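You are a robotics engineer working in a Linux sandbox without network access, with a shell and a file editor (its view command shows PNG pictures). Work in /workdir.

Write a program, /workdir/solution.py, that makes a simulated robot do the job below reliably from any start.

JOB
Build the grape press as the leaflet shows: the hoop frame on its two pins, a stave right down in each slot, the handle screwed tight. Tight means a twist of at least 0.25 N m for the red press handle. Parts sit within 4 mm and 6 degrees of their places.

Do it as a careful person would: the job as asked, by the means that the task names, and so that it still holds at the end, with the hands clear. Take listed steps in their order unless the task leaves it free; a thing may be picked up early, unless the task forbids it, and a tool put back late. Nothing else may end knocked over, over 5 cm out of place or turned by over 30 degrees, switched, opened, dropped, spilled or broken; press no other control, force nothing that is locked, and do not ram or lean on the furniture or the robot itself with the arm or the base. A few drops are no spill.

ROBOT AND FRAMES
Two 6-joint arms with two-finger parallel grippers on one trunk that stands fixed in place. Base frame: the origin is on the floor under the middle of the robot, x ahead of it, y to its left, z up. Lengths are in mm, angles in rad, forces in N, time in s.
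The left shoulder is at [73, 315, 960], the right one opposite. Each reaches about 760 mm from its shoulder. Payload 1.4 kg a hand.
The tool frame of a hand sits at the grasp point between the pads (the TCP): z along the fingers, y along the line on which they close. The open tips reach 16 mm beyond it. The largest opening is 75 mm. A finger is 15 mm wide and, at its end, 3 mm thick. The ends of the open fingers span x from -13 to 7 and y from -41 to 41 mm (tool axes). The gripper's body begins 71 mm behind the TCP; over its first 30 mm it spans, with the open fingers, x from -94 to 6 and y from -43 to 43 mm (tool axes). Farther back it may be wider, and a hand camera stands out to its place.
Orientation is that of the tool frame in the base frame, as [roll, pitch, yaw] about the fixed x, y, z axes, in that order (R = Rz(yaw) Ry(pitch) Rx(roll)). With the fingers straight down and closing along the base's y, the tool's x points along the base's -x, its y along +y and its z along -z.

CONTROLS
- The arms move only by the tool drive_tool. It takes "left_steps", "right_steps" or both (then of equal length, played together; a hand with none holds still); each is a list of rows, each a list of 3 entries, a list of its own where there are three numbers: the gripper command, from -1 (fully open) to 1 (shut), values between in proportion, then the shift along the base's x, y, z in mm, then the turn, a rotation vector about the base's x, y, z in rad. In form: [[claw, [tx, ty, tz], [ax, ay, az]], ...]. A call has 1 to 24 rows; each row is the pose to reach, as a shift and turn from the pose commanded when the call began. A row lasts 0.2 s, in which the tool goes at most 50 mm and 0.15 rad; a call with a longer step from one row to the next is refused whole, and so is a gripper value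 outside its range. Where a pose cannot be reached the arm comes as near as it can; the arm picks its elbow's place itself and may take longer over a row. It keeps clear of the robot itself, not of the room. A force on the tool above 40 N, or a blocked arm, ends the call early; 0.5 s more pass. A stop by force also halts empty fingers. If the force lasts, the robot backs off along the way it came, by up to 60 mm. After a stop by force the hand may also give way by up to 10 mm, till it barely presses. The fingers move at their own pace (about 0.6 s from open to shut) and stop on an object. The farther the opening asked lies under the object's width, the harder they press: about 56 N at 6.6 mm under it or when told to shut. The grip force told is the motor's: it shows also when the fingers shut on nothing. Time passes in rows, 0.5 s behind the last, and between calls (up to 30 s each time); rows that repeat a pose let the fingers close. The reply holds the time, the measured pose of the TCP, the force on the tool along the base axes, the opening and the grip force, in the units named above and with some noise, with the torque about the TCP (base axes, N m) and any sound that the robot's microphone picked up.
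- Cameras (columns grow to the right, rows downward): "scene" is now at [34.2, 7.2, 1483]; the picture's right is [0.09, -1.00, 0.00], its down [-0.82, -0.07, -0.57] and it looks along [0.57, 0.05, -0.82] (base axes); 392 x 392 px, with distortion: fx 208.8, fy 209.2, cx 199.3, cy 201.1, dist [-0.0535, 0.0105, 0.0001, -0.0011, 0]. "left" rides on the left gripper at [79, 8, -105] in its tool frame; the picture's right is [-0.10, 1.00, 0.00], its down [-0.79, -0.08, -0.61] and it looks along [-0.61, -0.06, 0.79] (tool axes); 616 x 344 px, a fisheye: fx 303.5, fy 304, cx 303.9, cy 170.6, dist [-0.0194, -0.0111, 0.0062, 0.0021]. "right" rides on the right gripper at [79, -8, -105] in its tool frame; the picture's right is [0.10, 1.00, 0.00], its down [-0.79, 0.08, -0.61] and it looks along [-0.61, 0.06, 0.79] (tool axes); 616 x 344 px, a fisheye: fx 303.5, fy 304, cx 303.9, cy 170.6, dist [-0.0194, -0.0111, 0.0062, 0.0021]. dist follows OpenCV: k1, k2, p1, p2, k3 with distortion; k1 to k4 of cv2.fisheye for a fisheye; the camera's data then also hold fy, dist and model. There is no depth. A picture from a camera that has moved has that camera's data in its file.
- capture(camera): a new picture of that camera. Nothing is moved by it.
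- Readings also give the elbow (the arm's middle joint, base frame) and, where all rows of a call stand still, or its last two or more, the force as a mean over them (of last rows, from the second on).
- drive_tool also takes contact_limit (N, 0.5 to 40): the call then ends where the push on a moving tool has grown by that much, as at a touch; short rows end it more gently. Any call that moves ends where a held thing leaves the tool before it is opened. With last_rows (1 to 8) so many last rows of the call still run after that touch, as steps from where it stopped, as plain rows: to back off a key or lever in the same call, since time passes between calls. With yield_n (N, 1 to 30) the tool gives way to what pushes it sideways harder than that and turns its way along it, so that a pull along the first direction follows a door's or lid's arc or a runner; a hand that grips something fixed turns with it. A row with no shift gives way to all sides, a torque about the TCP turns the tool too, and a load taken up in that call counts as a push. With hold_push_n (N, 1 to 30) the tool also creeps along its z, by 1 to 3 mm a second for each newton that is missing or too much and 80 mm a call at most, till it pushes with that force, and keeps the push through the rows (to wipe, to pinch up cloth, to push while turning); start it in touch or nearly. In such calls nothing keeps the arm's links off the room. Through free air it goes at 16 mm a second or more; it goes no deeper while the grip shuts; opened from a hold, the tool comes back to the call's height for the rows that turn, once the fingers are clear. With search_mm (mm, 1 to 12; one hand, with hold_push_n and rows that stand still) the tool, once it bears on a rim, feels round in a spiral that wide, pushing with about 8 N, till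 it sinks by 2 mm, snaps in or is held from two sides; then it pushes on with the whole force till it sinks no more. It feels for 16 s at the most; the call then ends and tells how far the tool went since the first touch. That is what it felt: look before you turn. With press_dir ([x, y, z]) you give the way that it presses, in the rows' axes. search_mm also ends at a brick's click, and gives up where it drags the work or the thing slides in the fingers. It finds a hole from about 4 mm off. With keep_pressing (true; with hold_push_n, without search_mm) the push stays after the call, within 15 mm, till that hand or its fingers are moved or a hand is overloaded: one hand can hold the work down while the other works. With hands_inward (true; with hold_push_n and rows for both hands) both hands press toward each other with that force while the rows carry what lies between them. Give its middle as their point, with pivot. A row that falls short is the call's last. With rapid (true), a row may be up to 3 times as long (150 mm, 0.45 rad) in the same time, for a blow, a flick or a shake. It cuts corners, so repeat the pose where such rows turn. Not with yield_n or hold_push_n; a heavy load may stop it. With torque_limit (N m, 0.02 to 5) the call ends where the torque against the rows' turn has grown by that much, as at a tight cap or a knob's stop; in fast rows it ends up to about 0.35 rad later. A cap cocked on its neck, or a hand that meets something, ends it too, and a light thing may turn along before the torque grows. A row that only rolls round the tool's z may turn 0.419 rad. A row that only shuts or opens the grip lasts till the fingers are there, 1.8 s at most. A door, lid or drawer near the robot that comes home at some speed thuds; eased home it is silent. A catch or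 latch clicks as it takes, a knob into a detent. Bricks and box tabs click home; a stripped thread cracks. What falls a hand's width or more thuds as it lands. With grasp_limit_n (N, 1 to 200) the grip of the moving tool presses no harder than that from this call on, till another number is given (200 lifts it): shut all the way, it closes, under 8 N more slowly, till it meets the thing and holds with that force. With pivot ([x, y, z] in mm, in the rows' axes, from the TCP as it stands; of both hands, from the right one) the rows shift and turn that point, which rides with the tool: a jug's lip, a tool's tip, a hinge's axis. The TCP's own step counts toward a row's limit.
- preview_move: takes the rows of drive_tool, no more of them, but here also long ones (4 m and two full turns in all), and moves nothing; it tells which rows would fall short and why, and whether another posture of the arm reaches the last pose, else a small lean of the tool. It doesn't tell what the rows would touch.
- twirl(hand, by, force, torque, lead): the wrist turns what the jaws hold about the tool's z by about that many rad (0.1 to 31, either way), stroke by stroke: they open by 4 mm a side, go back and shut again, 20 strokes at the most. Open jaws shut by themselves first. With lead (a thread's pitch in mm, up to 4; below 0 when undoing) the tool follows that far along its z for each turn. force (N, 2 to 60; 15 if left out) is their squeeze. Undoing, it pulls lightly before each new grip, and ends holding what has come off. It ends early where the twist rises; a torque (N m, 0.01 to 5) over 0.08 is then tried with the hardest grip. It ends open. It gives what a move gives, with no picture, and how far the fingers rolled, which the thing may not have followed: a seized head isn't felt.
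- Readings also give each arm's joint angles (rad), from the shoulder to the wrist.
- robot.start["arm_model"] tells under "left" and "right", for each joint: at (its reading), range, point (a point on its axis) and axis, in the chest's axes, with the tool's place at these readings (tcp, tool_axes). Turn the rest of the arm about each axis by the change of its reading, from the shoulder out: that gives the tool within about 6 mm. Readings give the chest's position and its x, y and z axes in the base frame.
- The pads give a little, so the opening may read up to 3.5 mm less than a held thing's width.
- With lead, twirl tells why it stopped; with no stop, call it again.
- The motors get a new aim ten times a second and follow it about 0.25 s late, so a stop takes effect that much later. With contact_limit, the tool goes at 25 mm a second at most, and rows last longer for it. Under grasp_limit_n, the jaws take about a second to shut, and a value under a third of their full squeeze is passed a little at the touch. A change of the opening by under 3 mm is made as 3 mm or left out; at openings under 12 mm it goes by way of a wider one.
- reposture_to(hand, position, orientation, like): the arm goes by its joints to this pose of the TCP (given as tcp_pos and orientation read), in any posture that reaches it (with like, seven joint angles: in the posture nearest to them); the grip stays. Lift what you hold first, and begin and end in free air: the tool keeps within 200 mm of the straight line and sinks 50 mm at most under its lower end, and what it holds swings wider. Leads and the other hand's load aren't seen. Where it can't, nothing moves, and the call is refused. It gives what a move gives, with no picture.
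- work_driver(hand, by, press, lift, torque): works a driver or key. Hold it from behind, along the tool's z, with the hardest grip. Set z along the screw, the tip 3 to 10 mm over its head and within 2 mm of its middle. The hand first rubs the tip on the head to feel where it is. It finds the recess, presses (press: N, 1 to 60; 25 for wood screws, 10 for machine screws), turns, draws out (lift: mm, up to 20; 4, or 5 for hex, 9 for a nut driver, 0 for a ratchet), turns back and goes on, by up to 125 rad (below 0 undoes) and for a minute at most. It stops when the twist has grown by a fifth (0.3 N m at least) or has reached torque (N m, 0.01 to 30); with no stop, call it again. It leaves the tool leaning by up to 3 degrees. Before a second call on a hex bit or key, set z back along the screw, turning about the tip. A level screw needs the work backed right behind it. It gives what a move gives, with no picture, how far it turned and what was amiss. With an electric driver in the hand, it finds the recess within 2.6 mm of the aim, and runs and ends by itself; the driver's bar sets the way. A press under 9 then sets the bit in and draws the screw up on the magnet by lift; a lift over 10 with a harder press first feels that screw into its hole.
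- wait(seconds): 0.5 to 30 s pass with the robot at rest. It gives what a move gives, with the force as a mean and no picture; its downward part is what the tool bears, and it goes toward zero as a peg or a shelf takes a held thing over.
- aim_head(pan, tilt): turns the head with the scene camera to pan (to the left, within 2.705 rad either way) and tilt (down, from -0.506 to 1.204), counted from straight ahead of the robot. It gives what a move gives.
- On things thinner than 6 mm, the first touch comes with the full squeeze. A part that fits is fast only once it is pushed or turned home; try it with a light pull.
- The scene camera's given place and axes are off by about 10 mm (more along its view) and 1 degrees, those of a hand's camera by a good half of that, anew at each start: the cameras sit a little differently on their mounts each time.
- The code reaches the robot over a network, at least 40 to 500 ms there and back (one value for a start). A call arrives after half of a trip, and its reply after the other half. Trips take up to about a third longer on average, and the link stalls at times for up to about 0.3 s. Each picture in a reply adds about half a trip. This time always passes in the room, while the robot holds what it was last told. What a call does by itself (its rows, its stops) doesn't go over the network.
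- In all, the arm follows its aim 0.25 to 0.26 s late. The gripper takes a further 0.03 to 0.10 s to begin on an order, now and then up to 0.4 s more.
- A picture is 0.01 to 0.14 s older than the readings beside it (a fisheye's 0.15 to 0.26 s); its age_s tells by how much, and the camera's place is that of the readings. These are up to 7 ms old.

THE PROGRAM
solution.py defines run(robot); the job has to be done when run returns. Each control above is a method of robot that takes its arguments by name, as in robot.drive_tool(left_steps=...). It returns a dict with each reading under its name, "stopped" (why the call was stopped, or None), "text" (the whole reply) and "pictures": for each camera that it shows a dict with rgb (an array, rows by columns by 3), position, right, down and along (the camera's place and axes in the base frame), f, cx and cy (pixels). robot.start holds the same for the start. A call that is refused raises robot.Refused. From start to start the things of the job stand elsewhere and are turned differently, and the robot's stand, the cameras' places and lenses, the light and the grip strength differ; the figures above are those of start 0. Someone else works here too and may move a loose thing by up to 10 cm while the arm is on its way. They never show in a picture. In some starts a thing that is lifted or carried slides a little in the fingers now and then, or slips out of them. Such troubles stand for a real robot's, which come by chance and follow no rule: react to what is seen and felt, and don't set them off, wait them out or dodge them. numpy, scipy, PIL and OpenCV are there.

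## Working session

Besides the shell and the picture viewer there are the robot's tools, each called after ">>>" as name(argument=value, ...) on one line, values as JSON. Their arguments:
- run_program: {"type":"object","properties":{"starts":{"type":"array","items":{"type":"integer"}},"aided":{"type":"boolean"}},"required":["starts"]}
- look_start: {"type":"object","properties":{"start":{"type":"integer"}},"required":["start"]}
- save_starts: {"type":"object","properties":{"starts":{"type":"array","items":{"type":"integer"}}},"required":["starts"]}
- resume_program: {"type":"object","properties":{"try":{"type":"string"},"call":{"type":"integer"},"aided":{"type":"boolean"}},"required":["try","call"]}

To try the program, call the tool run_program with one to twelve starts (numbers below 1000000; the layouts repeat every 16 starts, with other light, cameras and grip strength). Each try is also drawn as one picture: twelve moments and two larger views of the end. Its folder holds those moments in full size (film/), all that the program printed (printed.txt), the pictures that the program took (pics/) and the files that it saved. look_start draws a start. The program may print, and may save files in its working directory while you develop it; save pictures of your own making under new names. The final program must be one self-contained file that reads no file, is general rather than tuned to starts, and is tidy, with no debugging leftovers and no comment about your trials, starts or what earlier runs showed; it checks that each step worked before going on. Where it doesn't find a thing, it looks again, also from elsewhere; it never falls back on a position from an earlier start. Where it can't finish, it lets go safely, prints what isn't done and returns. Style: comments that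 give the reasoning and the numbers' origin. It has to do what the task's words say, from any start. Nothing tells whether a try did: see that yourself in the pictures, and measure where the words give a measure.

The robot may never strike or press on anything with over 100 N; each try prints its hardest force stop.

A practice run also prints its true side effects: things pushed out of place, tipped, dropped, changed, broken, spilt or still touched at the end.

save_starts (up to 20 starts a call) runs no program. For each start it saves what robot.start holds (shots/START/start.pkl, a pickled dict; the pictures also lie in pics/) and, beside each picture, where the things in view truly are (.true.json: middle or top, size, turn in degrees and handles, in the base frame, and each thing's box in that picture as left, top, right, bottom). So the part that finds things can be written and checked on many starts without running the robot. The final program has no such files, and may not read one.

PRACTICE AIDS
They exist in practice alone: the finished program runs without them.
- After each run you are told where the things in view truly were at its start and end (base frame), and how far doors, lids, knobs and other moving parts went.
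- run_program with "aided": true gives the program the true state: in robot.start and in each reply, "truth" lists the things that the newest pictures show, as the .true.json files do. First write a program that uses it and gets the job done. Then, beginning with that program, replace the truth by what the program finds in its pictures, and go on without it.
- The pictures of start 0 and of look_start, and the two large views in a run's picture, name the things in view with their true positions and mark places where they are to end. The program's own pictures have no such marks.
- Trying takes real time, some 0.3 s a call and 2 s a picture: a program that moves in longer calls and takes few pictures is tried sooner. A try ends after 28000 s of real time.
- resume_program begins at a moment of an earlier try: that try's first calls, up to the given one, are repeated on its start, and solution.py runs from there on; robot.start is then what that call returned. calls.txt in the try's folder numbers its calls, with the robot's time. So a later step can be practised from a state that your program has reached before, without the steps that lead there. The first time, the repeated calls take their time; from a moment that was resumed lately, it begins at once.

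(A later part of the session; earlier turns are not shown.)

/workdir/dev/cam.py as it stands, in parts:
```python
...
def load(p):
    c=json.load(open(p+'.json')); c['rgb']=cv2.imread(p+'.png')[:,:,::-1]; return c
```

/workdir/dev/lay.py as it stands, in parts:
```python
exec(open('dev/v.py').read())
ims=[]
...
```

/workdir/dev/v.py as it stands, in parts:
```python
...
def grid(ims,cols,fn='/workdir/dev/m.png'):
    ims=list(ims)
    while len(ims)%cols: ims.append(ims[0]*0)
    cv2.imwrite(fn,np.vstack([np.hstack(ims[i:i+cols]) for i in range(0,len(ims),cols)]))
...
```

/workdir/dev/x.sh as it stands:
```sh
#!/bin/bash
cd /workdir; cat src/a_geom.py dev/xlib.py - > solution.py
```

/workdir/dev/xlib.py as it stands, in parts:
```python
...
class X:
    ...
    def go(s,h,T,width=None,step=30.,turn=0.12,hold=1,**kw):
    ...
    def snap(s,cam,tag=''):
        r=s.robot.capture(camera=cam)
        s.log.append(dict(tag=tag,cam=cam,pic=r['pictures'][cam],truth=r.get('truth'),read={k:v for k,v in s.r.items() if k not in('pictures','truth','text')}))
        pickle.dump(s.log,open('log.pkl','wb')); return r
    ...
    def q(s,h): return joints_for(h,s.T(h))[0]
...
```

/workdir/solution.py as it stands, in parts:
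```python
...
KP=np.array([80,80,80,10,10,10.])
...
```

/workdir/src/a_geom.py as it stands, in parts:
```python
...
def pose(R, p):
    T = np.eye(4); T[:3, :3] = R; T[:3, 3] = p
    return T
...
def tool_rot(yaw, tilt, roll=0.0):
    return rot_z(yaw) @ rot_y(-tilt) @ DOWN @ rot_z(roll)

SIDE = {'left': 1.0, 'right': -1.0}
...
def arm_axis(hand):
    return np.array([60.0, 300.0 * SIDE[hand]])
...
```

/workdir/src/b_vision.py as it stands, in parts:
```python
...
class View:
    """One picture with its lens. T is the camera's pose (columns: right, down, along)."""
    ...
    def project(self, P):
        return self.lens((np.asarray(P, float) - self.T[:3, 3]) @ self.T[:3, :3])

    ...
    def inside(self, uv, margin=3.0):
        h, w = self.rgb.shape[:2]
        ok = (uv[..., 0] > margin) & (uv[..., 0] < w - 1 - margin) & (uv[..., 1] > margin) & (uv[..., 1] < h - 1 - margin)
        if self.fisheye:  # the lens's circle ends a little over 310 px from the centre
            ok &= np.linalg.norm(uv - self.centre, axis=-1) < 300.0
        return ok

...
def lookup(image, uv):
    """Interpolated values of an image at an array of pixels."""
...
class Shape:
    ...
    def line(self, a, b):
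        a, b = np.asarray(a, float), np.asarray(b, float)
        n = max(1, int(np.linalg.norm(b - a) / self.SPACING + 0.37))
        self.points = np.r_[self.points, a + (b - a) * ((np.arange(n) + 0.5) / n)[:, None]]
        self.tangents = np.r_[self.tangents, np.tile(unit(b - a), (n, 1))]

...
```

>>> run_program(starts=[8], aided=true)

```text
start 8: the program ran to its end; ended at 166 s after 106 calls; force stops 0; side effects: none; picture: runs/010_start8/film.png
truly, at the start (base frame, mm): grape press base middle [584.0, 41.0, 830.0], turned -92.0 degrees; steel strainer middle [594.0, -207.0, 751.0], turned -77.0 degrees; round pressing board middle [620.0, -389.0, 755.0], turned -74.0 degrees; pressing block middle [441.0, -275.0, 749.0], turned -46.0 degrees; pressing block middle [453.0, -162.0, 749.0], turned -115.0 degrees; pressing block middle [384.0, -103.0, 749.0], turned -92.0 degrees; brass thrust collar middle [489.0, -405.0, 751.0], turned 98.0 degrees; slotted hoop frame middle [588.0, 312.0, 782.0], turned -87.0 degrees; oak stave middle [371.0, 436.0, 802.0], turned -86.0 degrees; oak stave middle [374.0, 394.0, 802.0], turned -86.0 degrees; oak stave middle [377.0, 352.0, 802.0], turned -86.0 degrees; oak stave middle [380.0, 310.0, 802.0], turned -86.0 degrees; oak stave middle [384.0, 268.0, 802.0], turned -86.0 degrees; oak stave middle [387.0, 226.0, 802.0], turned -86.0 degrees; oak stave middle [423.0, 440.0, 802.0], turned -86.0 degrees; oak stave middle [426.0, 398.0, 802.0], turned -86.0 degrees
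truly, at the end (base frame, mm): grape press base middle [521.0, 43.0, 830.0], turned -89.0 degrees; steel strainer middle [533.0, -217.0, 751.0], turned -77.0 degrees; round pressing board middle [559.0, -378.0, 755.0], turned -74.0 degrees; pressing block middle [441.0, -275.0, 749.0], turned -46.0 degrees; pressing block middle [396.0, -180.0, 749.0], turned -115.0 degrees; pressing block middle [381.0, -102.0, 749.0], turned -98.0 degrees; brass thrust collar middle [489.0, -405.0, 751.0], turned 98.0 degrees; slotted hoop frame middle [588.0, 312.0, 782.0], turned -87.0 degrees; oak stave middle [371.0, 436.0, 802.0], turned -86.0 degrees; oak stave middle [374.0, 394.0, 802.0], turned -86.0 degrees; oak stave middle [377.0, 352.0, 802.0], turned -86.0 degrees; oak stave middle [380.0, 310.0, 802.0], turned -86.0 degrees; oak stave middle [384.0, 268.0, 802.0], turned -86.0 degrees; oak stave middle [387.0, 226.0, 802.0], turned -86.0 degrees; oak stave middle [423.0, 440.0, 802.0], turned -86.0 degrees; oak stave middle [426.0, 398.0, 802.0], turned -86.0 degrees
93. ] err [121.62 -26.42  25.87] [ -8.09 -26.05   1.55] F [17.1, -1.6, 3.3] [0.16, -0.02, -0.26] w 69.6 0.0 
pull 20 t 89.8 pos [480.1  37.2 792.4] err [141.06 -33.19  21.94] [-10.   -30.64   2.76] F [18.5, 0.4, 2.9] [0.1, -0.09, -0.05] w 69.3 0.1 
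pull 20 t 91.2 pos [474.9  37.1 793. ] err [144.76 -34.81  21.91] [-10.36 -30.92   2.87] F [17.8, -0.3, 5.2] [0.01, -0.12, -0.12] w 69.3 0.0 
   truth [([569.0, 42.0, 830.0], -89.0, 0)]
pulled t 95.0 pos [421.   34.9 799.9] err [147.57 -46.27  24.66] [-11.41 -31.83   4.19] F [18.9, 1.2, 5.1] [-0.07, -0.29, 0.02] w 69.3 0.0 
   truth [([521.0, 43.0, 830.0], -89.0, 0)]
{'name': 'round pressing board', 'centre': [620.0, -389.0, 755.0], 'size': [112.0, 112.0, 30.0], 'yaw': -74.0, 'tilt': 0, 'foot_top_z': [740.0, 770.0]}
hover t 112.5 pos [ 578.9 -382.5  791. ] err [ 0.   -1.95  4.4 ] [ 0.13 -0.6  -0.36] F [0.0, -0.4, 0.7] [-0.02, -0.01, 0.01] w 0.0 36.0 
press t 114.5 pos [ 572.2 -382.4  772.7] err [28.27 -5.49 36.04] [-1.07 -6.88 -0.04] F [-0.7, 0.9, 6.8] [0.02, -0.03, 0.01] w 0.0 36.3 
drag t 118.2 pos [ 509.2 -371.6  772.2] err [54.64 -8.89 40.19] [ -2.02 -12.2   -0.11] F [3.0, -1.2, 7.2] [-0.03, -0.08, 0.02] w 0.0 36.1 
   truth [([559.0, -378.0, 755.0], -74.0, 0)]
{'name': 'steel strainer', 'centre': [594.0, -207.0, 751.0], 'size': [112.0, 112.0, 22.0], 'yaw': -77.0, 'tilt': 0, 'foot_top_z': [740.0, 762.0]}
hover t 133.0 pos [ 552.1 -214.4  779. ] err [-2.51 -0.87  0.4 ] [-0.11  0.27 -0.38] F [-1.4, -0.9, 0.2] [0.0, 0.01, 0.01] w 0.0 36.5 
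press t 135.0 pos [ 547.9 -215.4  761. ] err [29.62  4.79 33.73] [ 1.13 -6.92 -0.05] F [-1.8, -0.4, 7.2] [-0.02, 0.0, 0.01] w 0.0 36.1 
drag t 138.7 pos [ 483.9 -226.6  760.4] err [55.05  9.16 37.58] [  2.05 -12.23  -0.1 ] F [3.0, 0.9, 6.1] [0.0, -0.08, 0.0] w 0.0 37.1 
   truth [([533.0, -217.0, 751.0], -77.0, 0)]
{'name': 'pressing block', 'centre': [453.0, -162.0, 749.0], 'size': [96.0, 34.0, 18.0], 'yaw': -115.0, 'tilt': 0, 'foot_top_z': [740.0, 758.0]}
hover t 153.5 pos [ 436.3 -191.1  795.1] err [-1.75  0.43  2.9 ] [-0.   -0.19 -0.08] F [-0.6, 0.4, 0.4] [-0.01, 0.0, 0.02] w 0.0 35.8 
press t 155.5 pos [ 431.2 -191.   774.7] err [26.97  9.03 24.4 ] [ 1.95 -6.64  0.28] F [-1.0, -0.8, 8.7] [0.02, 0.02, 0.01] w 0.0 36.6 
drag t 159.2 pos [ 369.8 -212.9  774.2] err [51.84 15.65 29.54] [  3.36 -11.49   0.04] F [2.7, 0.9, 6.4] [0.02, -0.05, -0.03] w 0.0 36.2 
   truth [([441.0, -275.0, 749.0], -46.0, 0), ([396.0, -180.0, 749.0], -115.0, 0), ([381.0, -102.0, 749.0], -98.0, 0)]
```

```bash
cd /workdir; cat runs/010_start8/printed.txt | head -48 | cut -c1-200
```

```text
{'name': 'grape press base', 'centre': [584.0, 41.0, 830.0], 'size': [224.0, 248.0, 180.0], 'yaw': -92.0, 'tilt': 0, 'foot_top_z': [740.0, 920.0]}
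0 -1 [-27.   2.  -3.   3. -17.   0.] [-1.76 -0.61 -0.27 -0.04 -0.29  0.  ]
0 1 [34.  3. -5.  5.  4.  4.] [ 1.76 -0.3   0.19  0.21  0.07  0.13]
1 -1 [  1. -34.  -7.   9.  -0.   2.] [ 0.12 -1.45 -0.05  0.39 -0.16  0.12]
1 1 [ 3. 40. -5.  6. -4.  1.] [ 0.11  1.81  0.19 -0.36 -0.12  0.09]
2 -1 [  3.  -2. -30. -12.  -4.   3.] [ 0.86 -2.46 -1.7  -0.67  0.07  0.06]
2 1 [ 1.  9. 15. 29. -2.  3.] [ 0.26  1.33  1.09  0.48 -0.1   0.06]
3 -1 [  3.   9. -25. -47.  -5.   2.] [ 0.28 -1.1  -1.44 -0.83 -0.07  0.11]
3 1 [ 1.  3. -5. 81. -4.  3.] [-0.05  0.72  1.33  0.89 -0.19  0.12]
4 -1 [ -0.   2.  -3.   4. -66.   7.] [-0.16  0.63  0.48  0.19 -0.4   0.15]
4 1 [ 6.  3. -6.  7. 49. -5.] [ 0.93 -0.21 -0.06 -0.01  0.36 -0.1 ]
5 -1 [  3.   4.  -9.  11.  -5. -38.] [-0.28 -0.05 -0.18 -0.11  0.01 -0.28]
5 1 [  3.   4.  -7.   9. -14.  40.] [ 0.14  0.07  0.16  0.15 -0.25  0.36]
0 [57.92  0.04]
1 [47.1 -0.3]
2 [67.85  0.5 ]
3 [14.41 -0.1 ]
4 [ 6.89 -0.05]
5 [8.6  0.05]
   truth [([584.0, 41.0, 830.0], -92.0, 0)]
floor t 76.7 pos [504.1  43.8 793.5] err [ 4.18 -1.18 15.86] [-0.49 -0.99  0.03] F [-0.4, 0.3, 4.9] [-0.16, 0.04, -0.02] w 69.6 0.1 
pull 4 t 78.3 pos [500.3  42.1 793.6] err [36.5  -6.27 20.18] [-2.58 -7.78  0.85] F [4.0, -0.2, 3.8] [0.15, -0.01, -0.13] w 70.0 0.0 
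pull 4 t 79.8 pos [500.   41.9 793.6] err [39.97 -6.62 20.01] [-2.43 -8.34  0.78] F [4.8, -1.1, 3.2] [0.12, -0.01, -0.18] w 70.0 0.2 
pull 8 t 81.2 pos [498.1  41.3 793.3] err [ 66.68 -11.53  24.84] [ -4.04 -14.16   1.08] F [7.6, -1.1, 2.2] [0.11, -0.03, -0.27] w 69.6 0.1 
pull 8 t 82.6 pos [497.9  41.2 793.5] err [ 68.37 -11.77  24.94] [ -4.22 -14.6    1.09] F [9.0, -0.7, 5.0] [0.21, 0.01, -0.29] w 69.6 0.1 
pull 12 t 84.0 pos [496.2  41.  792.9] err [ 94.85 -16.96  26.64] [ -5.87 -20.27   0.72] F [13.2, -0.8, 2.0] [0.13, -0.03, -0.47] w 70.0 0.1 
pull 12 t 85.5 pos [496.2  41.  793. ] err [ 96.53 -17.14  26.64] [ -5.88 -20.37   0.77] F [12.9, 0.5, 3.5] [0.11, -0.04, -0.45] w 70.0 0.6 
pull 16 t 86.9 pos [491.5  38.6 792.8] err [119.21 -24.98  25.97] [ -7.71 -25.68   0.95] F [15.7, 0.6, 4.3] [0.06, -0.05, -0.29] w 69.6 0.2 
pull 16 t 88.3 pos [489.3  37.8 793. ] err [121.62 -26.42  25.87] [ -8.09 -26.05   1.55] F [17.1, -1.6, 3.3] [0.16, -0.02, -0.26] w 69.6 0.0 
pull 20 t 89.8 pos [480.1  37.2 792.4] err [141.06 -33.19  21.94] [-10.   -30.64   2.76] F [18.5, 0.4, 2.9] [0.1, -0.09, -0.05] w 69.3 0.1 
pull 20 t 91.2 pos [474.9  37.1 793. ] err [144.76 -34.81  21.91] [-10.36 -30.92   2.87] F [17.8, -0.3, 5.2] [0.01, -0.12, -0.12] w 69.3 0.0 
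   truth [([569.0, 42.0, 830.0], -89.0, 0)]
pulled t 95.0 pos [421.   34.9 799.9] err [147.57 -46.27  24.66] [-11.41 -31.83   4.19] F [18.9, 1.2, 5.1] [-0.07, -0.29, 0.02] w 69.3 0.0 
   truth [([521.0, 43.0, 830.0], -89.0, 0)]
{'name': 'round pressing board', 'centre': [620.0, -389.0, 755.0], 'size': [112.0, 112.0, 30.0], 'yaw': -74.0, 'tilt': 0, 'foot_top_z': [740.0, 770.0]}
hover t 112.5 pos [ 578.9 -382.5  791. ] err [ 0.   -1.95  4.4 ] [ 0.13 -0.6  -0.36] F [0.0, -0.4, 0.7] [-0.02, -0.01, 0.01] w 0.0 36.0 
press t 114.5 pos [ 572.2 -382.4  772.7] err [28.27 -5.49 36.04] [-1.07 -6.88 -0.04] F [-0.7, 0.9, 6.8] [0.02, -0.03, 0.01] w 0.0 36.3 
drag t 118.2 pos [ 509.2 -371.6  772.2] err [54.64 -8.89 40.19] [ -2.02 -12.2   -0.11] F [3.0, -1.2, 7.2] [-0.03, -0.08, 0.02] w 0.0 36.1 
   truth [([559.0, -378.0, 755.0], -74.0, 0)]
{'name': 'steel strainer', 'centre': [594.0, -207.0, 751.0], 'size': [112.0, 112.0, 22.0], 'yaw': -77.0, 'tilt': 0, 'foot_top_z': [740.0, 762.0]}
hover t 133.0 pos [ 552.1 -214.4  779. ] err [-2.51 -0.87  0.4 ] [-0.11  0.27 -0.38] F [-1.4, -0.9, 0.2] [0.0, 0.01, 0.01] w 0.0 36.5 
press t 135.0 pos [ 547.9 -215.4  761. ] err [29.62  4.79 33.73] [ 1.13 -6.92 -0.05] F [-1.8, -0.4, 7.2] [-0.02, 0.0, 0.01] w 0.0 36.1 
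drag t 138.7 pos [ 483.9 -226.6  760.4] err [55.05  9.16 37.58] [  2.05 -12.23  -0.1 ] F [3.0, 0.9, 6.1] [0.0, -0.08, 0.0] w 0.0 37.1 
   truth [([533.0, -217.0, 751.0], -77.0, 0)]
{'name': 'pressing block', 'centre': [453.0, -162.0, 749.0], 'size': [96.0, 34.0, 18.0], 'yaw': -115.0, 'tilt': 0, 'foot_top_z': [740.0, 758.0]}
hover t 153.5 pos [ 436.3 -191.1  795.1] err [-1.75  0.43  2.9 ] [-0.   -0.19 -0.08] F [-0.6, 0.4, 0.4] [-0.01, 0.0, 0.02] w 0.0 35.8 
press t 155.5 pos [ 431.2 -191.   774.7] err [26.97  9.03 24.4 ] [ 1.95 -6.64  0.28] F [-1.0, -0.8, 8.7] [0.02, 0.02, 0.01] w 0.0 36.6 
drag t 159.2 pos [ 369.8 -212.9  774.2] err [51.84 15.65 29.54] [  3.36 -11.49   0.04] F [2.7, 0.9, 6.4] [0.02, -0.05, -0.03] w 0.0 36.2 
```

```bash
cd /workdir
dev/x.sh <<'E'
def run(robot):
    x=X(robot); tr=robot.start['truth']; get=lambda n,t=None:[q for q in (t or tr) if n in q['name']]
    for h in SIDE:
        az=1.25*SIDE[h]; x.go(h,pose(tool_rot(az,0.0),[*(arm_axis(h)+230*np.array([np.cos(az),np.sin(az)])),1020]),step=45,turn=.14)
    print(x.r['head pan, tilt'] if 'head pan, tilt' in x.r else list(x.r))
    x.snap('scene'); b=np.array(get('base')[0]['centre'])
    for h in SIDE:
        park=x.cmd[h]; az0=np.arctan2(*(b[:2]-arm_axis(h))[::-1])
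        for az,r,t,z in ((az0+.6*SIDE[h],400,0.05,990),(az0+.1*SIDE[h],470,0.3,1000)):
            x.go(h,pose(tool_rot(az,t),[*(arm_axis(h)+r*np.array([np.cos(az),np.sin(az)])),z]),hold=2,step=45,turn=.14); x.snap(h)
        x.go(h,park,step=45,turn=.14)
E
```

```text
(no output)
```

>>> run_program(starts=[16,17,18,19,20,21,22,23], aided=true)

```text
start 16: the program ran to its end; ended at 23 s after 13 calls; force stops 0; side effects: none; picture: runs/011_start16/film.png
truly, at the start (base frame, mm): grape press base middle [635.0, 61.0, 830.0], turned -88.0 degrees; steel strainer middle [707.0, -171.0, 751.0], turned -100.0 degrees; round pressing board middle [751.0, -352.0, 755.0], turned 110.0 degrees; pressing block middle [510.0, -376.0, 749.0], turned 18.0 degrees; pressing block middle [412.0, 48.0, 749.0], turned -118.0 degrees; pressing block middle [496.0, -135.0, 749.0], turned 86.0 degrees; brass thrust collar middle [557.0, -173.0, 751.0], turned 102.0 degrees; slotted hoop frame middle [629.0, 327.0, 782.0], turned -104.0 degrees; oak stave middle [435.0, 449.0, 802.0], turned -93.0 degrees; oak stave middle [432.0, 407.0, 802.0], turned -93.0 degrees; oak stave middle [430.0, 365.0, 802.0], turned -93.0 degrees; oak stave middle [428.0, 323.0, 802.0], turned -93.0 degrees; oak stave middle [425.0, 281.0, 802.0], turned -93.0 degrees; oak stave middle [423.0, 239.0, 802.0], turned -93.0 degrees; oak stave middle [487.0, 446.0, 802.0], turned -93.0 degrees; oak stave middle [484.0, 404.0, 802.0], turned -93.0 degrees
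truly, at the end (base frame, mm): grape press base middle [635.0, 61.0, 830.0], turned -88.0 degrees; steel strainer middle [707.0, -171.0, 751.0], turned -100.0 degrees; round pressing board middle [751.0, -352.0, 755.0], turned 110.0 degrees; pressing block middle [510.0, -376.0, 749.0], turned 18.0 degrees; pressing block middle [412.0, 48.0, 749.0], turned -118.0 degrees; pressing block middle [496.0, -135.0, 749.0], turned 86.0 degrees; brass thrust collar middle [557.0, -173.0, 751.0], turned 102.0 degrees; slotted hoop frame middle [629.0, 327.0, 782.0], turned -104.0 degrees; oak stave middle [435.0, 449.0, 802.0], turned -93.0 degrees; oak stave middle [432.0, 407.0, 802.0], turned -93.0 degrees; oak stave middle [430.0, 365.0, 802.0], turned -93.0 degrees; oak stave middle [428.0, 323.0, 802.0], turned -93.0 degrees; oak stave middle [425.0, 281.0, 802.0], turned -93.0 degrees; oak stave middle [423.0, 239.0, 802.0], turned -93.0 degrees; oak stave middle [487.0, 446.0, 802.0], turned -93.0 degrees; oak stave middle [484.0, 404.0, 802.0], turned -93.0 degrees
[0.093, 1.082]

start 17: the program ran to its end; ended at 25 s after 13 calls; force stops 0; side effects: none; picture: runs/011_start17/film.png
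truly, at the start (base frame, mm): grape press base middle [658.0, 88.0, 830.0], turned -86.0 degrees; steel strainer middle [754.0, -110.0, 751.0], turned -83.0 degrees; round pressing board middle [732.0, -276.0, 755.0], turned -52.0 degrees; pressing block middle [621.0, -101.0, 749.0], turned -72.0 degrees; pressing block middle [521.0, -101.0, 749.0], turned -100.0 degrees; pressing block middle [456.0, -93.0, 749.0], turned 81.0 degrees; brass thrust collar middle [569.0, -322.0, 751.0], turned -170.0 degrees; slotted hoop frame middle [694.0, 389.0, 782.0], turned -69.0 degrees; oak stave middle [468.0, 490.0, 802.0], turned -86.0 degrees; oak stave middle [471.0, 448.0, 802.0], turned -86.0 degrees; oak stave middle [474.0, 406.0, 802.0], turned -86.0 degrees; oak stave middle [477.0, 364.0, 802.0], turned -86.0 degrees; oak stave middle [480.0, 322.0, 802.0], turned -86.0 degrees; oak stave middle [483.0, 280.0, 802.0], turned -86.0 degrees; oak stave middle [519.0, 493.0, 802.0], turned -86.0 degrees; oak stave middle [523.0, 452.0, 802.0], turned -86.0 degrees
truly, at the end (base frame, mm): grape press base middle [658.0, 88.0, 830.0], turned -86.0 degrees; steel strainer middle [754.0, -110.0, 751.0], turned -83.0 degrees; round pressing board middle [732.0, -276.0, 755.0], turned -52.0 degrees; pressing block middle [621.0, -101.0, 749.0], turned -72.0 degrees; pressing block middle [521.0, -101.0, 749.0], turned -100.0 degrees; pressing block middle [456.0, -93.0, 749.0], turned 81.0 degrees; brass thrust collar middle [569.0, -322.0, 751.0], turned -170.0 degrees; slotted hoop frame middle [694.0, 389.0, 782.0], turned -69.0 degrees; oak stave middle [468.0, 490.0, 802.0], turned -86.0 degrees; oak stave middle [471.0, 448.0, 802.0], turned -86.0 degrees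; oak stave middle [474.0, 406.0, 802.0], turned -86.0 degrees; oak stave middle [477.0, 364.0, 802.0], turned -86.0 degrees; oak stave middle [480.0, 322.0, 802.0], turned -86.0 degrees; oak stave middle [483.0, 280.0, 802.0], turned -86.0 degrees; oak stave middle [519.0, 493.0, 802.0], turned -86.0 degrees; oak stave middle [523.0, 452.0, 802.0], turned -86.0 degrees
[0.096, 0.836]

start 18: the program ran to its end; ended at 24 s after 13 calls; force stops 0; side effects: none; picture: runs/011_start18/film.png
truly, at the start (base frame, mm): grape press base middle [494.0, 52.0, 830.0], turned -96.0 degrees; steel strainer middle [563.0, -190.0, 751.0], turned -117.0 degrees; round pressing board middle [544.0, -385.0, 755.0], turned 178.0 degrees; pressing block middle [306.0, 70.0, 749.0], turned -83.0 degrees; pressing block middle [443.0, -150.0, 749.0], turned -101.0 degrees; pressing block middle [308.0, -155.0, 749.0], turned -89.0 degrees; brass thrust collar middle [406.0, -384.0, 751.0], turned -57.0 degrees; slotted hoop frame middle [544.0, 310.0, 782.0], turned -98.0 degrees; oak stave middle [340.0, 461.0, 802.0], turned -92.0 degrees; oak stave middle [338.0, 419.0, 802.0], turned -92.0 degrees; oak stave middle [337.0, 377.0, 802.0], turned -92.0 degrees; oak stave middle [335.0, 335.0, 802.0], turned -92.0 degrees; oak stave middle [334.0, 293.0, 802.0], turned -92.0 degrees; oak stave middle [332.0, 251.0, 802.0], turned -92.0 degrees; oak stave middle [392.0, 459.0, 802.0], turned -92.0 degrees; oak stave middle [390.0, 417.0, 802.0], turned -92.0 degrees
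truly, at the end (base frame, mm): grape press base middle [494.0, 52.0, 830.0], turned -96.0 degrees; steel strainer middle [563.0, -190.0, 751.0], turned -117.0 degrees; round pressing board middle [544.0, -385.0, 755.0], turned 178.0 degrees; pressing block middle [306.0, 70.0, 749.0], turned -83.0 degrees; pressing block middle [443.0, -150.0, 749.0], turned -101.0 degrees; pressing block middle [308.0, -155.0, 749.0], turned -89.0 degrees; brass thrust collar middle [406.0, -384.0, 751.0], turned -57.0 degrees; slotted hoop frame middle [544.0, 310.0, 782.0], turned -98.0 degrees; oak stave middle [340.0, 461.0, 802.0], turned -92.0 degrees; oak stave middle [338.0, 419.0, 802.0], turned -92.0 degrees; oak stave middle [337.0, 377.0, 802.0], turned -92.0 degrees; oak stave middle [335.0, 335.0, 802.0], turned -92.0 degrees; oak stave middle [334.0, 293.0, 802.0], turned -92.0 degrees; oak stave middle [332.0, 251.0, 802.0], turned -92.0 degrees; oak stave middle [392.0, 459.0, 802.0], turned -92.0 degrees; oak stave middle [390.0, 417.0, 802.0], turned -92.0 degrees
[0.101, 0.998]

start 19: the program ran to its end; ended at 24 s after 13 calls; force stops 0; side effects: none; picture: runs/011_start19/film.png
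truly, at the start (base frame, mm): grape press base middle [573.0, 50.0, 830.0], turned -92.0 degrees; steel strainer middle [632.0, -168.0, 751.0], turned -90.0 degrees; round pressing board middle [674.0, -317.0, 755.0], turned -89.0 degrees; pressing block middle [736.0, -188.0, 749.0], turned -96.0 degrees; pressing block middle [544.0, -409.0, 749.0], turned -111.0 degrees; pressing block middle [455.0, -247.0, 749.0], turned -3.0 degrees; brass thrust collar middle [522.0, -111.0, 751.0], turned -147.0 degrees; slotted hoop frame middle [664.0, 348.0, 782.0], turned -75.0 degrees; oak stave middle [413.0, 473.0, 802.0], turned -85.0 degrees; oak stave middle [417.0, 431.0, 802.0], turned -85.0 degrees; oak stave middle [420.0, 390.0, 802.0], turned -85.0 degrees; oak stave middle [424.0, 348.0, 802.0], turned -85.0 degrees; oak stave middle [427.0, 306.0, 802.0], turned -85.0 degrees; oak stave middle [431.0, 264.0, 802.0], turned -85.0 degrees; oak stave middle [465.0, 478.0, 802.0], turned -85.0 degrees; oak stave middle [469.0, 436.0, 802.0], turned -85.0 degrees
truly, at the end (base frame, mm): grape press base middle [573.0, 50.0, 830.0], turned -92.0 degrees; steel strainer middle [632.0, -168.0, 751.0], turned -90.0 degrees; round pressing board middle [674.0, -317.0, 755.0], turned -89.0 degrees; pressing block middle [736.0, -188.0, 749.0], turned -96.0 degrees; pressing block middle [544.0, -409.0, 749.0], turned -111.0 degrees; pressing block middle [455.0, -247.0, 749.0], turned -3.0 degrees; brass thrust collar middle [522.0, -111.0, 751.0], turned -147.0 degrees; slotted hoop frame middle [664.0, 348.0, 782.0], turned -75.0 degrees; oak stave middle [413.0, 473.0, 802.0], turned -85.0 degrees; oak stave middle [417.0, 431.0, 802.0], turned -85.0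 degrees; oak stave middle [420.0, 390.0, 802.0], turned -85.0 degrees; oak stave middle [424.0, 348.0, 802.0], turned -85.0 degrees; oak stave middle [427.0, 306.0, 802.0], turned -85.0 degrees; oak stave middle [431.0, 264.0, 802.0], turned -85.0 degrees; oak stave middle [465.0, 478.0, 802.0], turned -85.0 degrees; oak stave middle [469.0, 436.0, 802.0], turned -85.0 degrees
[0.056, 0.899]

start 20: the program ran to its end; ended at 25 s after 13 calls; force stops 0; side effects: none; picture: runs/011_start20/film.png
truly, at the start (base frame, mm): grape press base middle [486.0, 107.0, 830.0], turned -86.0 degrees; steel strainer middle [620.0, -127.0, 751.0], turned -91.0 degrees; round pressing board middle [624.0, -309.0, 755.0], turned -78.0 degrees; pressing block middle [452.0, -318.0, 749.0], turned -40.0 degrees; pressing block middle [426.0, -90.0, 749.0], turned -104.0 degrees; pressing block middle [343.0, -77.0, 749.0], turned -91.0 degrees; brass thrust collar middle [427.0, -196.0, 751.0], turned 65.0 degrees; slotted hoop frame middle [503.0, 393.0, 782.0], turned -92.0 degrees; oak stave middle [321.0, 510.0, 802.0], turned -90.0 degrees; oak stave middle [321.0, 468.0, 802.0], turned -90.0 degrees; oak stave middle [321.0, 426.0, 802.0], turned -90.0 degrees; oak stave middle [321.0, 384.0, 802.0], turned -90.0 degrees; oak stave middle [321.0, 342.0, 802.0], turned -90.0 degrees; oak stave middle [321.0, 300.0, 802.0], turned -90.0 degrees; oak stave middle [373.0, 510.0, 802.0], turned -90.0 degrees; oak stave middle [373.0, 468.0, 802.0], turned -90.0 degrees
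truly, at the end (base frame, mm): grape press base middle [486.0, 107.0, 830.0], turned -86.0 degrees; steel strainer middle [620.0, -127.0, 751.0], turned -91.0 degrees; round pressing board middle [624.0, -309.0, 755.0], turned -78.0 degrees; pressing block middle [452.0, -318.0, 749.0], turned -40.0 degrees; pressing block middle [426.0, -90.0, 749.0], turned -104.0 degrees; pressing block middle [343.0, -77.0, 749.0], turned -91.0 degrees; brass thrust collar middle [427.0, -196.0, 751.0], turned 65.0 degrees; slotted hoop frame middle [503.0, 393.0, 782.0], turned -92.0 degrees; oak stave middle [321.0, 510.0, 802.0], turned -90.0 degrees; oak stave middle [321.0, 468.0, 802.0], turned -90.0 degrees; oak stave middle [321.0, 426.0, 802.0], turned -90.0 degrees; oak stave middle [321.0, 384.0, 802.0], turned -90.0 degrees; oak stave middle [321.0, 342.0, 802.0], turned -90.0 degrees; oak stave middle [321.0, 300.0, 802.0], turned -90.0 degrees; oak stave middle [373.0, 510.0, 802.0], turned -90.0 degrees; oak stave middle [373.0, 468.0, 802.0], turned -90.0 degrees
[0.162, 1.094]

start 21: the program ran to its end; ended at 23 s after 13 calls; force stops 0; side effects: none; picture: runs/011_start21/film.png
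truly, at the start (base frame, mm): grape press base middle [570.0, 1.0, 830.0], turned -180.0 degrees; steel strainer middle [619.0, -247.0, 751.0], turned 168.0 degrees; round pressing board middle [706.0, -440.0, 755.0], turned 52.0 degrees; pressing block middle [517.0, -194.0, 749.0], turned -92.0 degrees; pressing block middle [452.0, -208.0, 749.0], turned -85.0 degrees; pressing block middle [367.0, -199.0, 749.0], turned -76.0 degrees; brass thrust collar middle [408.0, -81.0, 751.0], turned 113.0 degrees; slotted hoop frame middle [604.0, 275.0, 782.0], turned -79.0 degrees; oak stave middle [417.0, 380.0, 802.0], turned -91.0 degrees; oak stave middle [417.0, 338.0, 802.0], turned -91.0 degrees; oak stave middle [417.0, 296.0, 802.0], turned -91.0 degrees; oak stave middle [416.0, 254.0, 802.0], turned -91.0 degrees; oak stave middle [416.0, 212.0, 802.0], turned -91.0 degrees; oak stave middle [415.0, 170.0, 802.0], turned -91.0 degrees; oak stave middle [469.0, 380.0, 802.0], turned -91.0 degrees; oak stave middle [469.0, 338.0, 802.0], turned -91.0 degrees
truly, at the end (base frame, mm): grape press base middle [570.0, 1.0, 830.0], turned -180.0 degrees; steel strainer middle [619.0, -247.0, 751.0], turned 168.0 degrees; round pressing board middle [706.0, -440.0, 755.0], turned 52.0 degrees; pressing block middle [517.0, -194.0, 749.0], turned -92.0 degrees; pressing block middle [452.0, -208.0, 749.0], turned -85.0 degrees; pressing block middle [367.0, -199.0, 749.0], turned -76.0 degrees; brass thrust collar middle [408.0, -81.0, 751.0], turned 113.0 degrees; slotted hoop frame middle [604.0, 275.0, 782.0], turned -79.0 degrees; oak stave middle [417.0, 380.0, 802.0], turned -91.0 degrees; oak stave middle [417.0, 338.0, 802.0], turned -91.0 degrees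; oak stave middle [417.0, 296.0, 802.0], turned -91.0 degrees; oak stave middle [416.0, 254.0, 802.0], turned -91.0 degrees; oak stave middle [416.0, 212.0, 802.0], turned -91.0 degrees; oak stave middle [415.0, 170.0, 802.0], turned -91.0 degrees; oak stave middle [469.0, 380.0, 802.0], turned -91.0 degrees; oak stave middle [469.0, 338.0, 802.0], turned -91.0 degrees
[0.047, 1.005]

start 22: the program ran to its end; ended at 26 s after 13 calls; force stops 0; side effects: none; picture: runs/011_start22/film.png
truly, at the start (base frame, mm): grape press base middle [479.0, 3.0, 830.0], turned -87.0 degrees; steel strainer middle [622.0, -216.0, 751.0], turned -93.0 degrees; round pressing board middle [600.0, -350.0, 755.0], turned -90.0 degrees; pressing block middle [745.0, -374.0, 749.0], turned 125.0 degrees; pressing block middle [382.0, -182.0, 749.0], turned -94.0 degrees; pressing block middle [448.0, -310.0, 749.0], turned -82.0 degrees; brass thrust collar middle [515.0, -209.0, 751.0], turned 67.0 degrees; slotted hoop frame middle [566.0, 287.0, 782.0], turned -96.0 degrees; oak stave middle [371.0, 402.0, 802.0], turned -90.0 degrees; oak stave middle [371.0, 360.0, 802.0], turned -90.0 degrees; oak stave middle [371.0, 318.0, 802.0], turned -90.0 degrees; oak stave middle [371.0, 276.0, 802.0], turned -90.0 degrees; oak stave middle [371.0, 234.0, 802.0], turned -90.0 degrees; oak stave middle [371.0, 192.0, 802.0], turned -90.0 degrees; oak stave middle [423.0, 402.0, 802.0], turned -90.0 degrees; oak stave middle [423.0, 360.0, 802.0], turned -90.0 degrees
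truly, at the end (base frame, mm): grape press base middle [479.0, 3.0, 830.0], turned -87.0 degrees; steel strainer middle [622.0, -216.0, 751.0], turned -93.0 degrees; round pressing board middle [600.0, -350.0, 755.0], turned -90.0 degrees; pressing block middle [745.0, -374.0, 749.0], turned 125.0 degrees; pressing block middle [382.0, -182.0, 749.0], turned -94.0 degrees; pressing block middle [448.0, -310.0, 749.0], turned -82.0 degrees; brass thrust collar middle [515.0, -209.0, 751.0], turned 67.0 degrees; slotted hoop frame middle [566.0, 287.0, 782.0], turned -96.0 degrees; oak stave middle [371.0, 402.0, 802.0], turned -90.0 degrees; oak stave middle [371.0, 360.0, 802.0], turned -90.0 degrees; oak stave middle [371.0, 318.0, 802.0], turned -90.0 degrees; oak stave middle [371.0, 276.0, 802.0], turned -90.0 degrees; oak stave middle [371.0, 234.0, 802.0], turned -90.0 degrees; oak stave middle [371.0, 192.0, 802.0], turned -90.0 degrees; oak stave middle [423.0, 402.0, 802.0], turned -90.0 degrees; oak stave middle [423.0, 360.0, 802.0], turned -90.0 degrees
[-0.007, 1.047]

start 23: the program ran to its end; ended at 24 s after 13 calls; force stops 0; side effects: none; picture: runs/011_start23/film.png
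truly, at the start (base frame, mm): grape press base middle [408.0, 57.0, 830.0], turned -88.0 degrees; steel strainer middle [536.0, -158.0, 751.0], turned 174.0 degrees; round pressing board middle [484.0, -389.0, 755.0], turned 129.0 degrees; pressing block middle [418.0, -136.0, 749.0], turned -83.0 degrees; pressing block middle [342.0, -186.0, 749.0], turned -107.0 degrees; pressing block middle [258.0, -170.0, 749.0], turned 64.0 degrees; brass thrust collar middle [456.0, -264.0, 751.0], turned -69.0 degrees; slotted hoop frame middle [490.0, 339.0, 782.0], turned -97.0 degrees; oak stave middle [263.0, 443.0, 802.0], turned -81.0 degrees; oak stave middle [269.0, 402.0, 802.0], turned -81.0 degrees; oak stave middle [276.0, 360.0, 802.0], turned -81.0 degrees; oak stave middle [282.0, 319.0, 802.0], turned -81.0 degrees; oak stave middle [288.0, 277.0, 802.0], turned -81.0 degrees; oak stave middle [295.0, 236.0, 802.0], turned -81.0 degrees; oak stave middle [315.0, 451.0, 802.0], turned -81.0 degrees; oak stave middle [321.0, 410.0, 802.0], turned -81.0 degrees
truly, at the end (base frame, mm): grape press base middle [408.0, 57.0, 830.0], turned -88.0 degrees; steel strainer middle [536.0, -158.0, 751.0], turned 174.0 degrees; round pressing board middle [484.0, -389.0, 755.0], turned 129.0 degrees; pressing block middle [418.0, -136.0, 749.0], turned -83.0 degrees; pressing block middle [342.0, -186.0, 749.0], turned -107.0 degrees; pressing block middle [258.0, -170.0, 749.0], turned 64.0 degrees; brass thrust collar middle [456.0, -264.0, 751.0], turned -69.0 degrees; slotted hoop frame middle [490.0, 339.0, 782.0], turned -97.0 degrees; oak stave middle [263.0, 443.0, 802.0], turned -81.0 degrees; oak stave middle [269.0, 402.0, 802.0], turned -81.0 degrees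; oak stave middle [276.0, 360.0, 802.0], turned -81.0 degrees; oak stave middle [282.0, 319.0, 802.0], turned -81.0 degrees; oak stave middle [288.0, 277.0, 802.0], turned -81.0 degrees; oak stave middle [295.0, 236.0, 802.0], turned -81.0 degrees; oak stave middle [315.0, 451.0, 802.0], turned -81.0 degrees; oak stave middle [321.0, 410.0, 802.0], turned -81.0 degrees
[0.049, 1.075]
```

>>> run_program(starts=[25,27,28], aided=true)

```text
start 25: the program ran to its end; ended at 23 s after 13 calls; force stops 0; side effects: none; picture: runs/012_start25/film.png
truly, at the start (base frame, mm): grape press base middle [410.0, -409.0, 830.0], turned -135.0 degrees; steel strainer middle [376.0, -653.0, 751.0], turned 42.0 degrees; round pressing board middle [282.0, -785.0, 755.0], turned 148.0 degrees; pressing block middle [253.0, -551.0, 749.0], turned 120.0 degrees; pressing block middle [122.0, -516.0, 749.0], turned 8.0 degrees; pressing block middle [253.0, -324.0, 749.0], turned -141.0 degrees; brass thrust collar middle [183.0, -636.0, 751.0], turned -36.0 degrees; slotted hoop frame middle [642.0, -267.0, 782.0], turned -152.0 degrees; oak stave middle [588.0, -17.0, 802.0], turned -132.0 degrees; oak stave middle [560.0, -48.0, 802.0], turned -132.0 degrees; oak stave middle [532.0, -80.0, 802.0], turned -132.0 degrees; oak stave middle [504.0, -111.0, 802.0], turned -132.0 degrees; oak stave middle [476.0, -142.0, 802.0], turned -132.0 degrees; oak stave middle [448.0, -173.0, 802.0], turned -132.0 degrees; oak stave middle [627.0, -52.0, 802.0], turned -132.0 degrees; oak stave middle [599.0, -83.0, 802.0], turned -132.0 degrees
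truly, at the end (base frame, mm): grape press base middle [410.0, -409.0, 830.0], turned -135.0 degrees; steel strainer middle [376.0, -653.0, 751.0], turned 42.0 degrees; round pressing board middle [282.0, -785.0, 755.0], turned 148.0 degrees; pressing block middle [253.0, -551.0, 749.0], turned 120.0 degrees; pressing block middle [122.0, -516.0, 749.0], turned 8.0 degrees; pressing block middle [253.0, -324.0, 749.0], turned -141.0 degrees; brass thrust collar middle [183.0, -636.0, 751.0], turned -36.0 degrees; slotted hoop frame middle [642.0, -267.0, 782.0], turned -152.0 degrees; oak stave middle [588.0, -17.0, 802.0], turned -132.0 degrees; oak stave middle [560.0, -48.0, 802.0], turned -132.0 degrees; oak stave middle [532.0, -80.0, 802.0], turned -132.0 degrees; oak stave middle [504.0, -111.0, 802.0], turned -132.0 degrees; oak stave middle [476.0, -142.0, 802.0], turned -132.0 degrees; oak stave middle [448.0, -173.0, 802.0], turned -132.0 degrees; oak stave middle [627.0, -52.0, 802.0], turned -132.0 degrees; oak stave middle [599.0, -83.0, 802.0], turned -132.0 degrees
[-0.749, 1.03]

start 27: the program ran to its end; ended at 27 s after 13 calls; force stops 0; side effects: none; picture: runs/012_start27/film.png
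truly, at the start (base frame, mm): grape press base middle [586.0, -104.0, 830.0], turned -98.0 degrees; steel strainer middle [670.0, -305.0, 751.0], turned -90.0 degrees; round pressing board middle [757.0, -455.0, 755.0], turned 54.0 degrees; pressing block middle [554.0, -309.0, 749.0], turned -83.0 degrees; pressing block middle [498.0, -295.0, 749.0], turned -90.0 degrees; pressing block middle [420.0, -299.0, 749.0], turned 100.0 degrees; brass thrust collar middle [622.0, -464.0, 751.0], turned -73.0 degrees; slotted hoop frame middle [655.0, 157.0, 782.0], turned -95.0 degrees; oak stave middle [461.0, 312.0, 802.0], turned -93.0 degrees; oak stave middle [458.0, 270.0, 802.0], turned -93.0 degrees; oak stave middle [456.0, 228.0, 802.0], turned -93.0 degrees; oak stave middle [454.0, 186.0, 802.0], turned -93.0 degrees; oak stave middle [452.0, 144.0, 802.0], turned -93.0 degrees; oak stave middle [450.0, 102.0, 802.0], turned -93.0 degrees; oak stave middle [512.0, 309.0, 802.0], turned -93.0 degrees; oak stave middle [510.0, 267.0, 802.0], turned -93.0 degrees
truly, at the end (base frame, mm): grape press base middle [586.0, -104.0, 830.0], turned -98.0 degrees; steel strainer middle [670.0, -305.0, 751.0], turned -90.0 degrees; round pressing board middle [757.0, -455.0, 755.0], turned 54.0 degrees; pressing block middle [554.0, -309.0, 749.0], turned -83.0 degrees; pressing block middle [498.0, -295.0, 749.0], turned -90.0 degrees; pressing block middle [420.0, -299.0, 749.0], turned 100.0 degrees; brass thrust collar middle [622.0, -464.0, 751.0], turned -73.0 degrees; slotted hoop frame middle [655.0, 157.0, 782.0], turned -95.0 degrees; oak stave middle [461.0, 312.0, 802.0], turned -93.0 degrees; oak stave middle [458.0, 270.0, 802.0], turned -93.0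 degrees; oak stave middle [456.0, 228.0, 802.0], turned -93.0 degrees; oak stave middle [454.0, 186.0, 802.0], turned -93.0 degrees; oak stave middle [452.0, 144.0, 802.0], turned -93.0 degrees; oak stave middle [450.0, 102.0, 802.0], turned -93.0 degrees; oak stave middle [512.0, 309.0, 802.0], turned -93.0 degrees; oak stave middle [510.0, 267.0, 802.0], turned -93.0 degrees
[-0.148, 0.958]

start 28: the program ran to its end; ended at 27 s after 13 calls; force stops 0; side effects: none; picture: runs/012_start28/film.png
truly, at the start (base frame, mm): grape press base middle [476.0, -50.0, 830.0], turned -90.0 degrees; steel strainer middle [555.0, -268.0, 751.0], turned -88.0 degrees; round pressing board middle [640.0, -463.0, 755.0], turned -24.0 degrees; pressing block middle [659.0, -28.0, 749.0], turned -63.0 degrees; pressing block middle [394.0, -265.0, 749.0], turned -115.0 degrees; pressing block middle [308.0, -72.0, 749.0], turned 93.0 degrees; brass thrust collar middle [678.0, -342.0, 751.0], turned -121.0 degrees; slotted hoop frame middle [554.0, 218.0, 782.0], turned -93.0 degrees; oak stave middle [354.0, 343.0, 802.0], turned -95.0 degrees; oak stave middle [350.0, 302.0, 802.0], turned -95.0 degrees; oak stave middle [347.0, 260.0, 802.0], turned -95.0 degrees; oak stave middle [343.0, 218.0, 802.0], turned -95.0 degrees; oak stave middle [340.0, 176.0, 802.0], turned -95.0 degrees; oak stave middle [336.0, 134.0, 802.0], turned -95.0 degrees; oak stave middle [405.0, 339.0, 802.0], turned -95.0 degrees; oak stave middle [402.0, 297.0, 802.0], turned -95.0 degrees
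truly, at the end (base frame, mm): grape press base middle [476.0, -50.0, 830.0], turned -90.0 degrees; steel strainer middle [555.0, -268.0, 751.0], turned -88.0 degrees; round pressing board middle [640.0, -463.0, 755.0], turned -24.0 degrees; pressing block middle [659.0, -28.0, 749.0], turned -63.0 degrees; pressing block middle [394.0, -265.0, 749.0], turned -115.0 degrees; pressing block middle [308.0, -72.0, 749.0], turned 93.0 degrees; brass thrust collar middle [678.0, -342.0, 751.0], turned -121.0 degrees; slotted hoop frame middle [554.0, 218.0, 782.0], turned -93.0 degrees; oak stave middle [354.0, 343.0, 802.0], turned -95.0 degrees; oak stave middle [350.0, 302.0, 802.0], turned -95.0 degrees; oak stave middle [347.0, 260.0, 802.0], turned -95.0 degrees; oak stave middle [343.0, 218.0, 802.0], turned -95.0 degrees; oak stave middle [340.0, 176.0, 802.0], turned -95.0 degrees; oak stave middle [336.0, 134.0, 802.0], turned -95.0 degrees; oak stave middle [405.0, 339.0, 802.0], turned -95.0 degrees; oak stave middle [402.0, 297.0, 802.0], turned -95.0 degrees
[-0.152, 0.942]
```

```bash
cd /workdir; python3 - <<'E'
exec(open('dev/v.py').read())
ims=[]
for f in sorted(glob.glob('runs/01[12]_start*/log.pkl')):
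    L=pickle.load(open(f,'rb')); v=View(L[0]['pic'])
    X,Y=np.meshgrid(np.arange(1000,100,-3.),np.arange(800,-1000,-3.),indexing='ij'); P=np.stack([X,Y,X*0+740],-1); uv=v.project(P)
    im=np.ascontiguousarray(lookup(v.rgb,uv)[...,::-1]); im[~v.inside(uv)]=0
    for x in range(200,1000,100): cv2.line(im,(0,int((1000-x)/3)),(8,int((1000-x)/3)),(0,0,255)); cv2.putText(im,str(x),(9,int((1000-x)/3)+3),0,.3,(0,0,255))
    cv2.putText(im,f.split('/')[1][9:],(560,15),0,.5,(0,0,255)); ims.append(im)
grid(ims,3)
E
```

```text
(no output)
```

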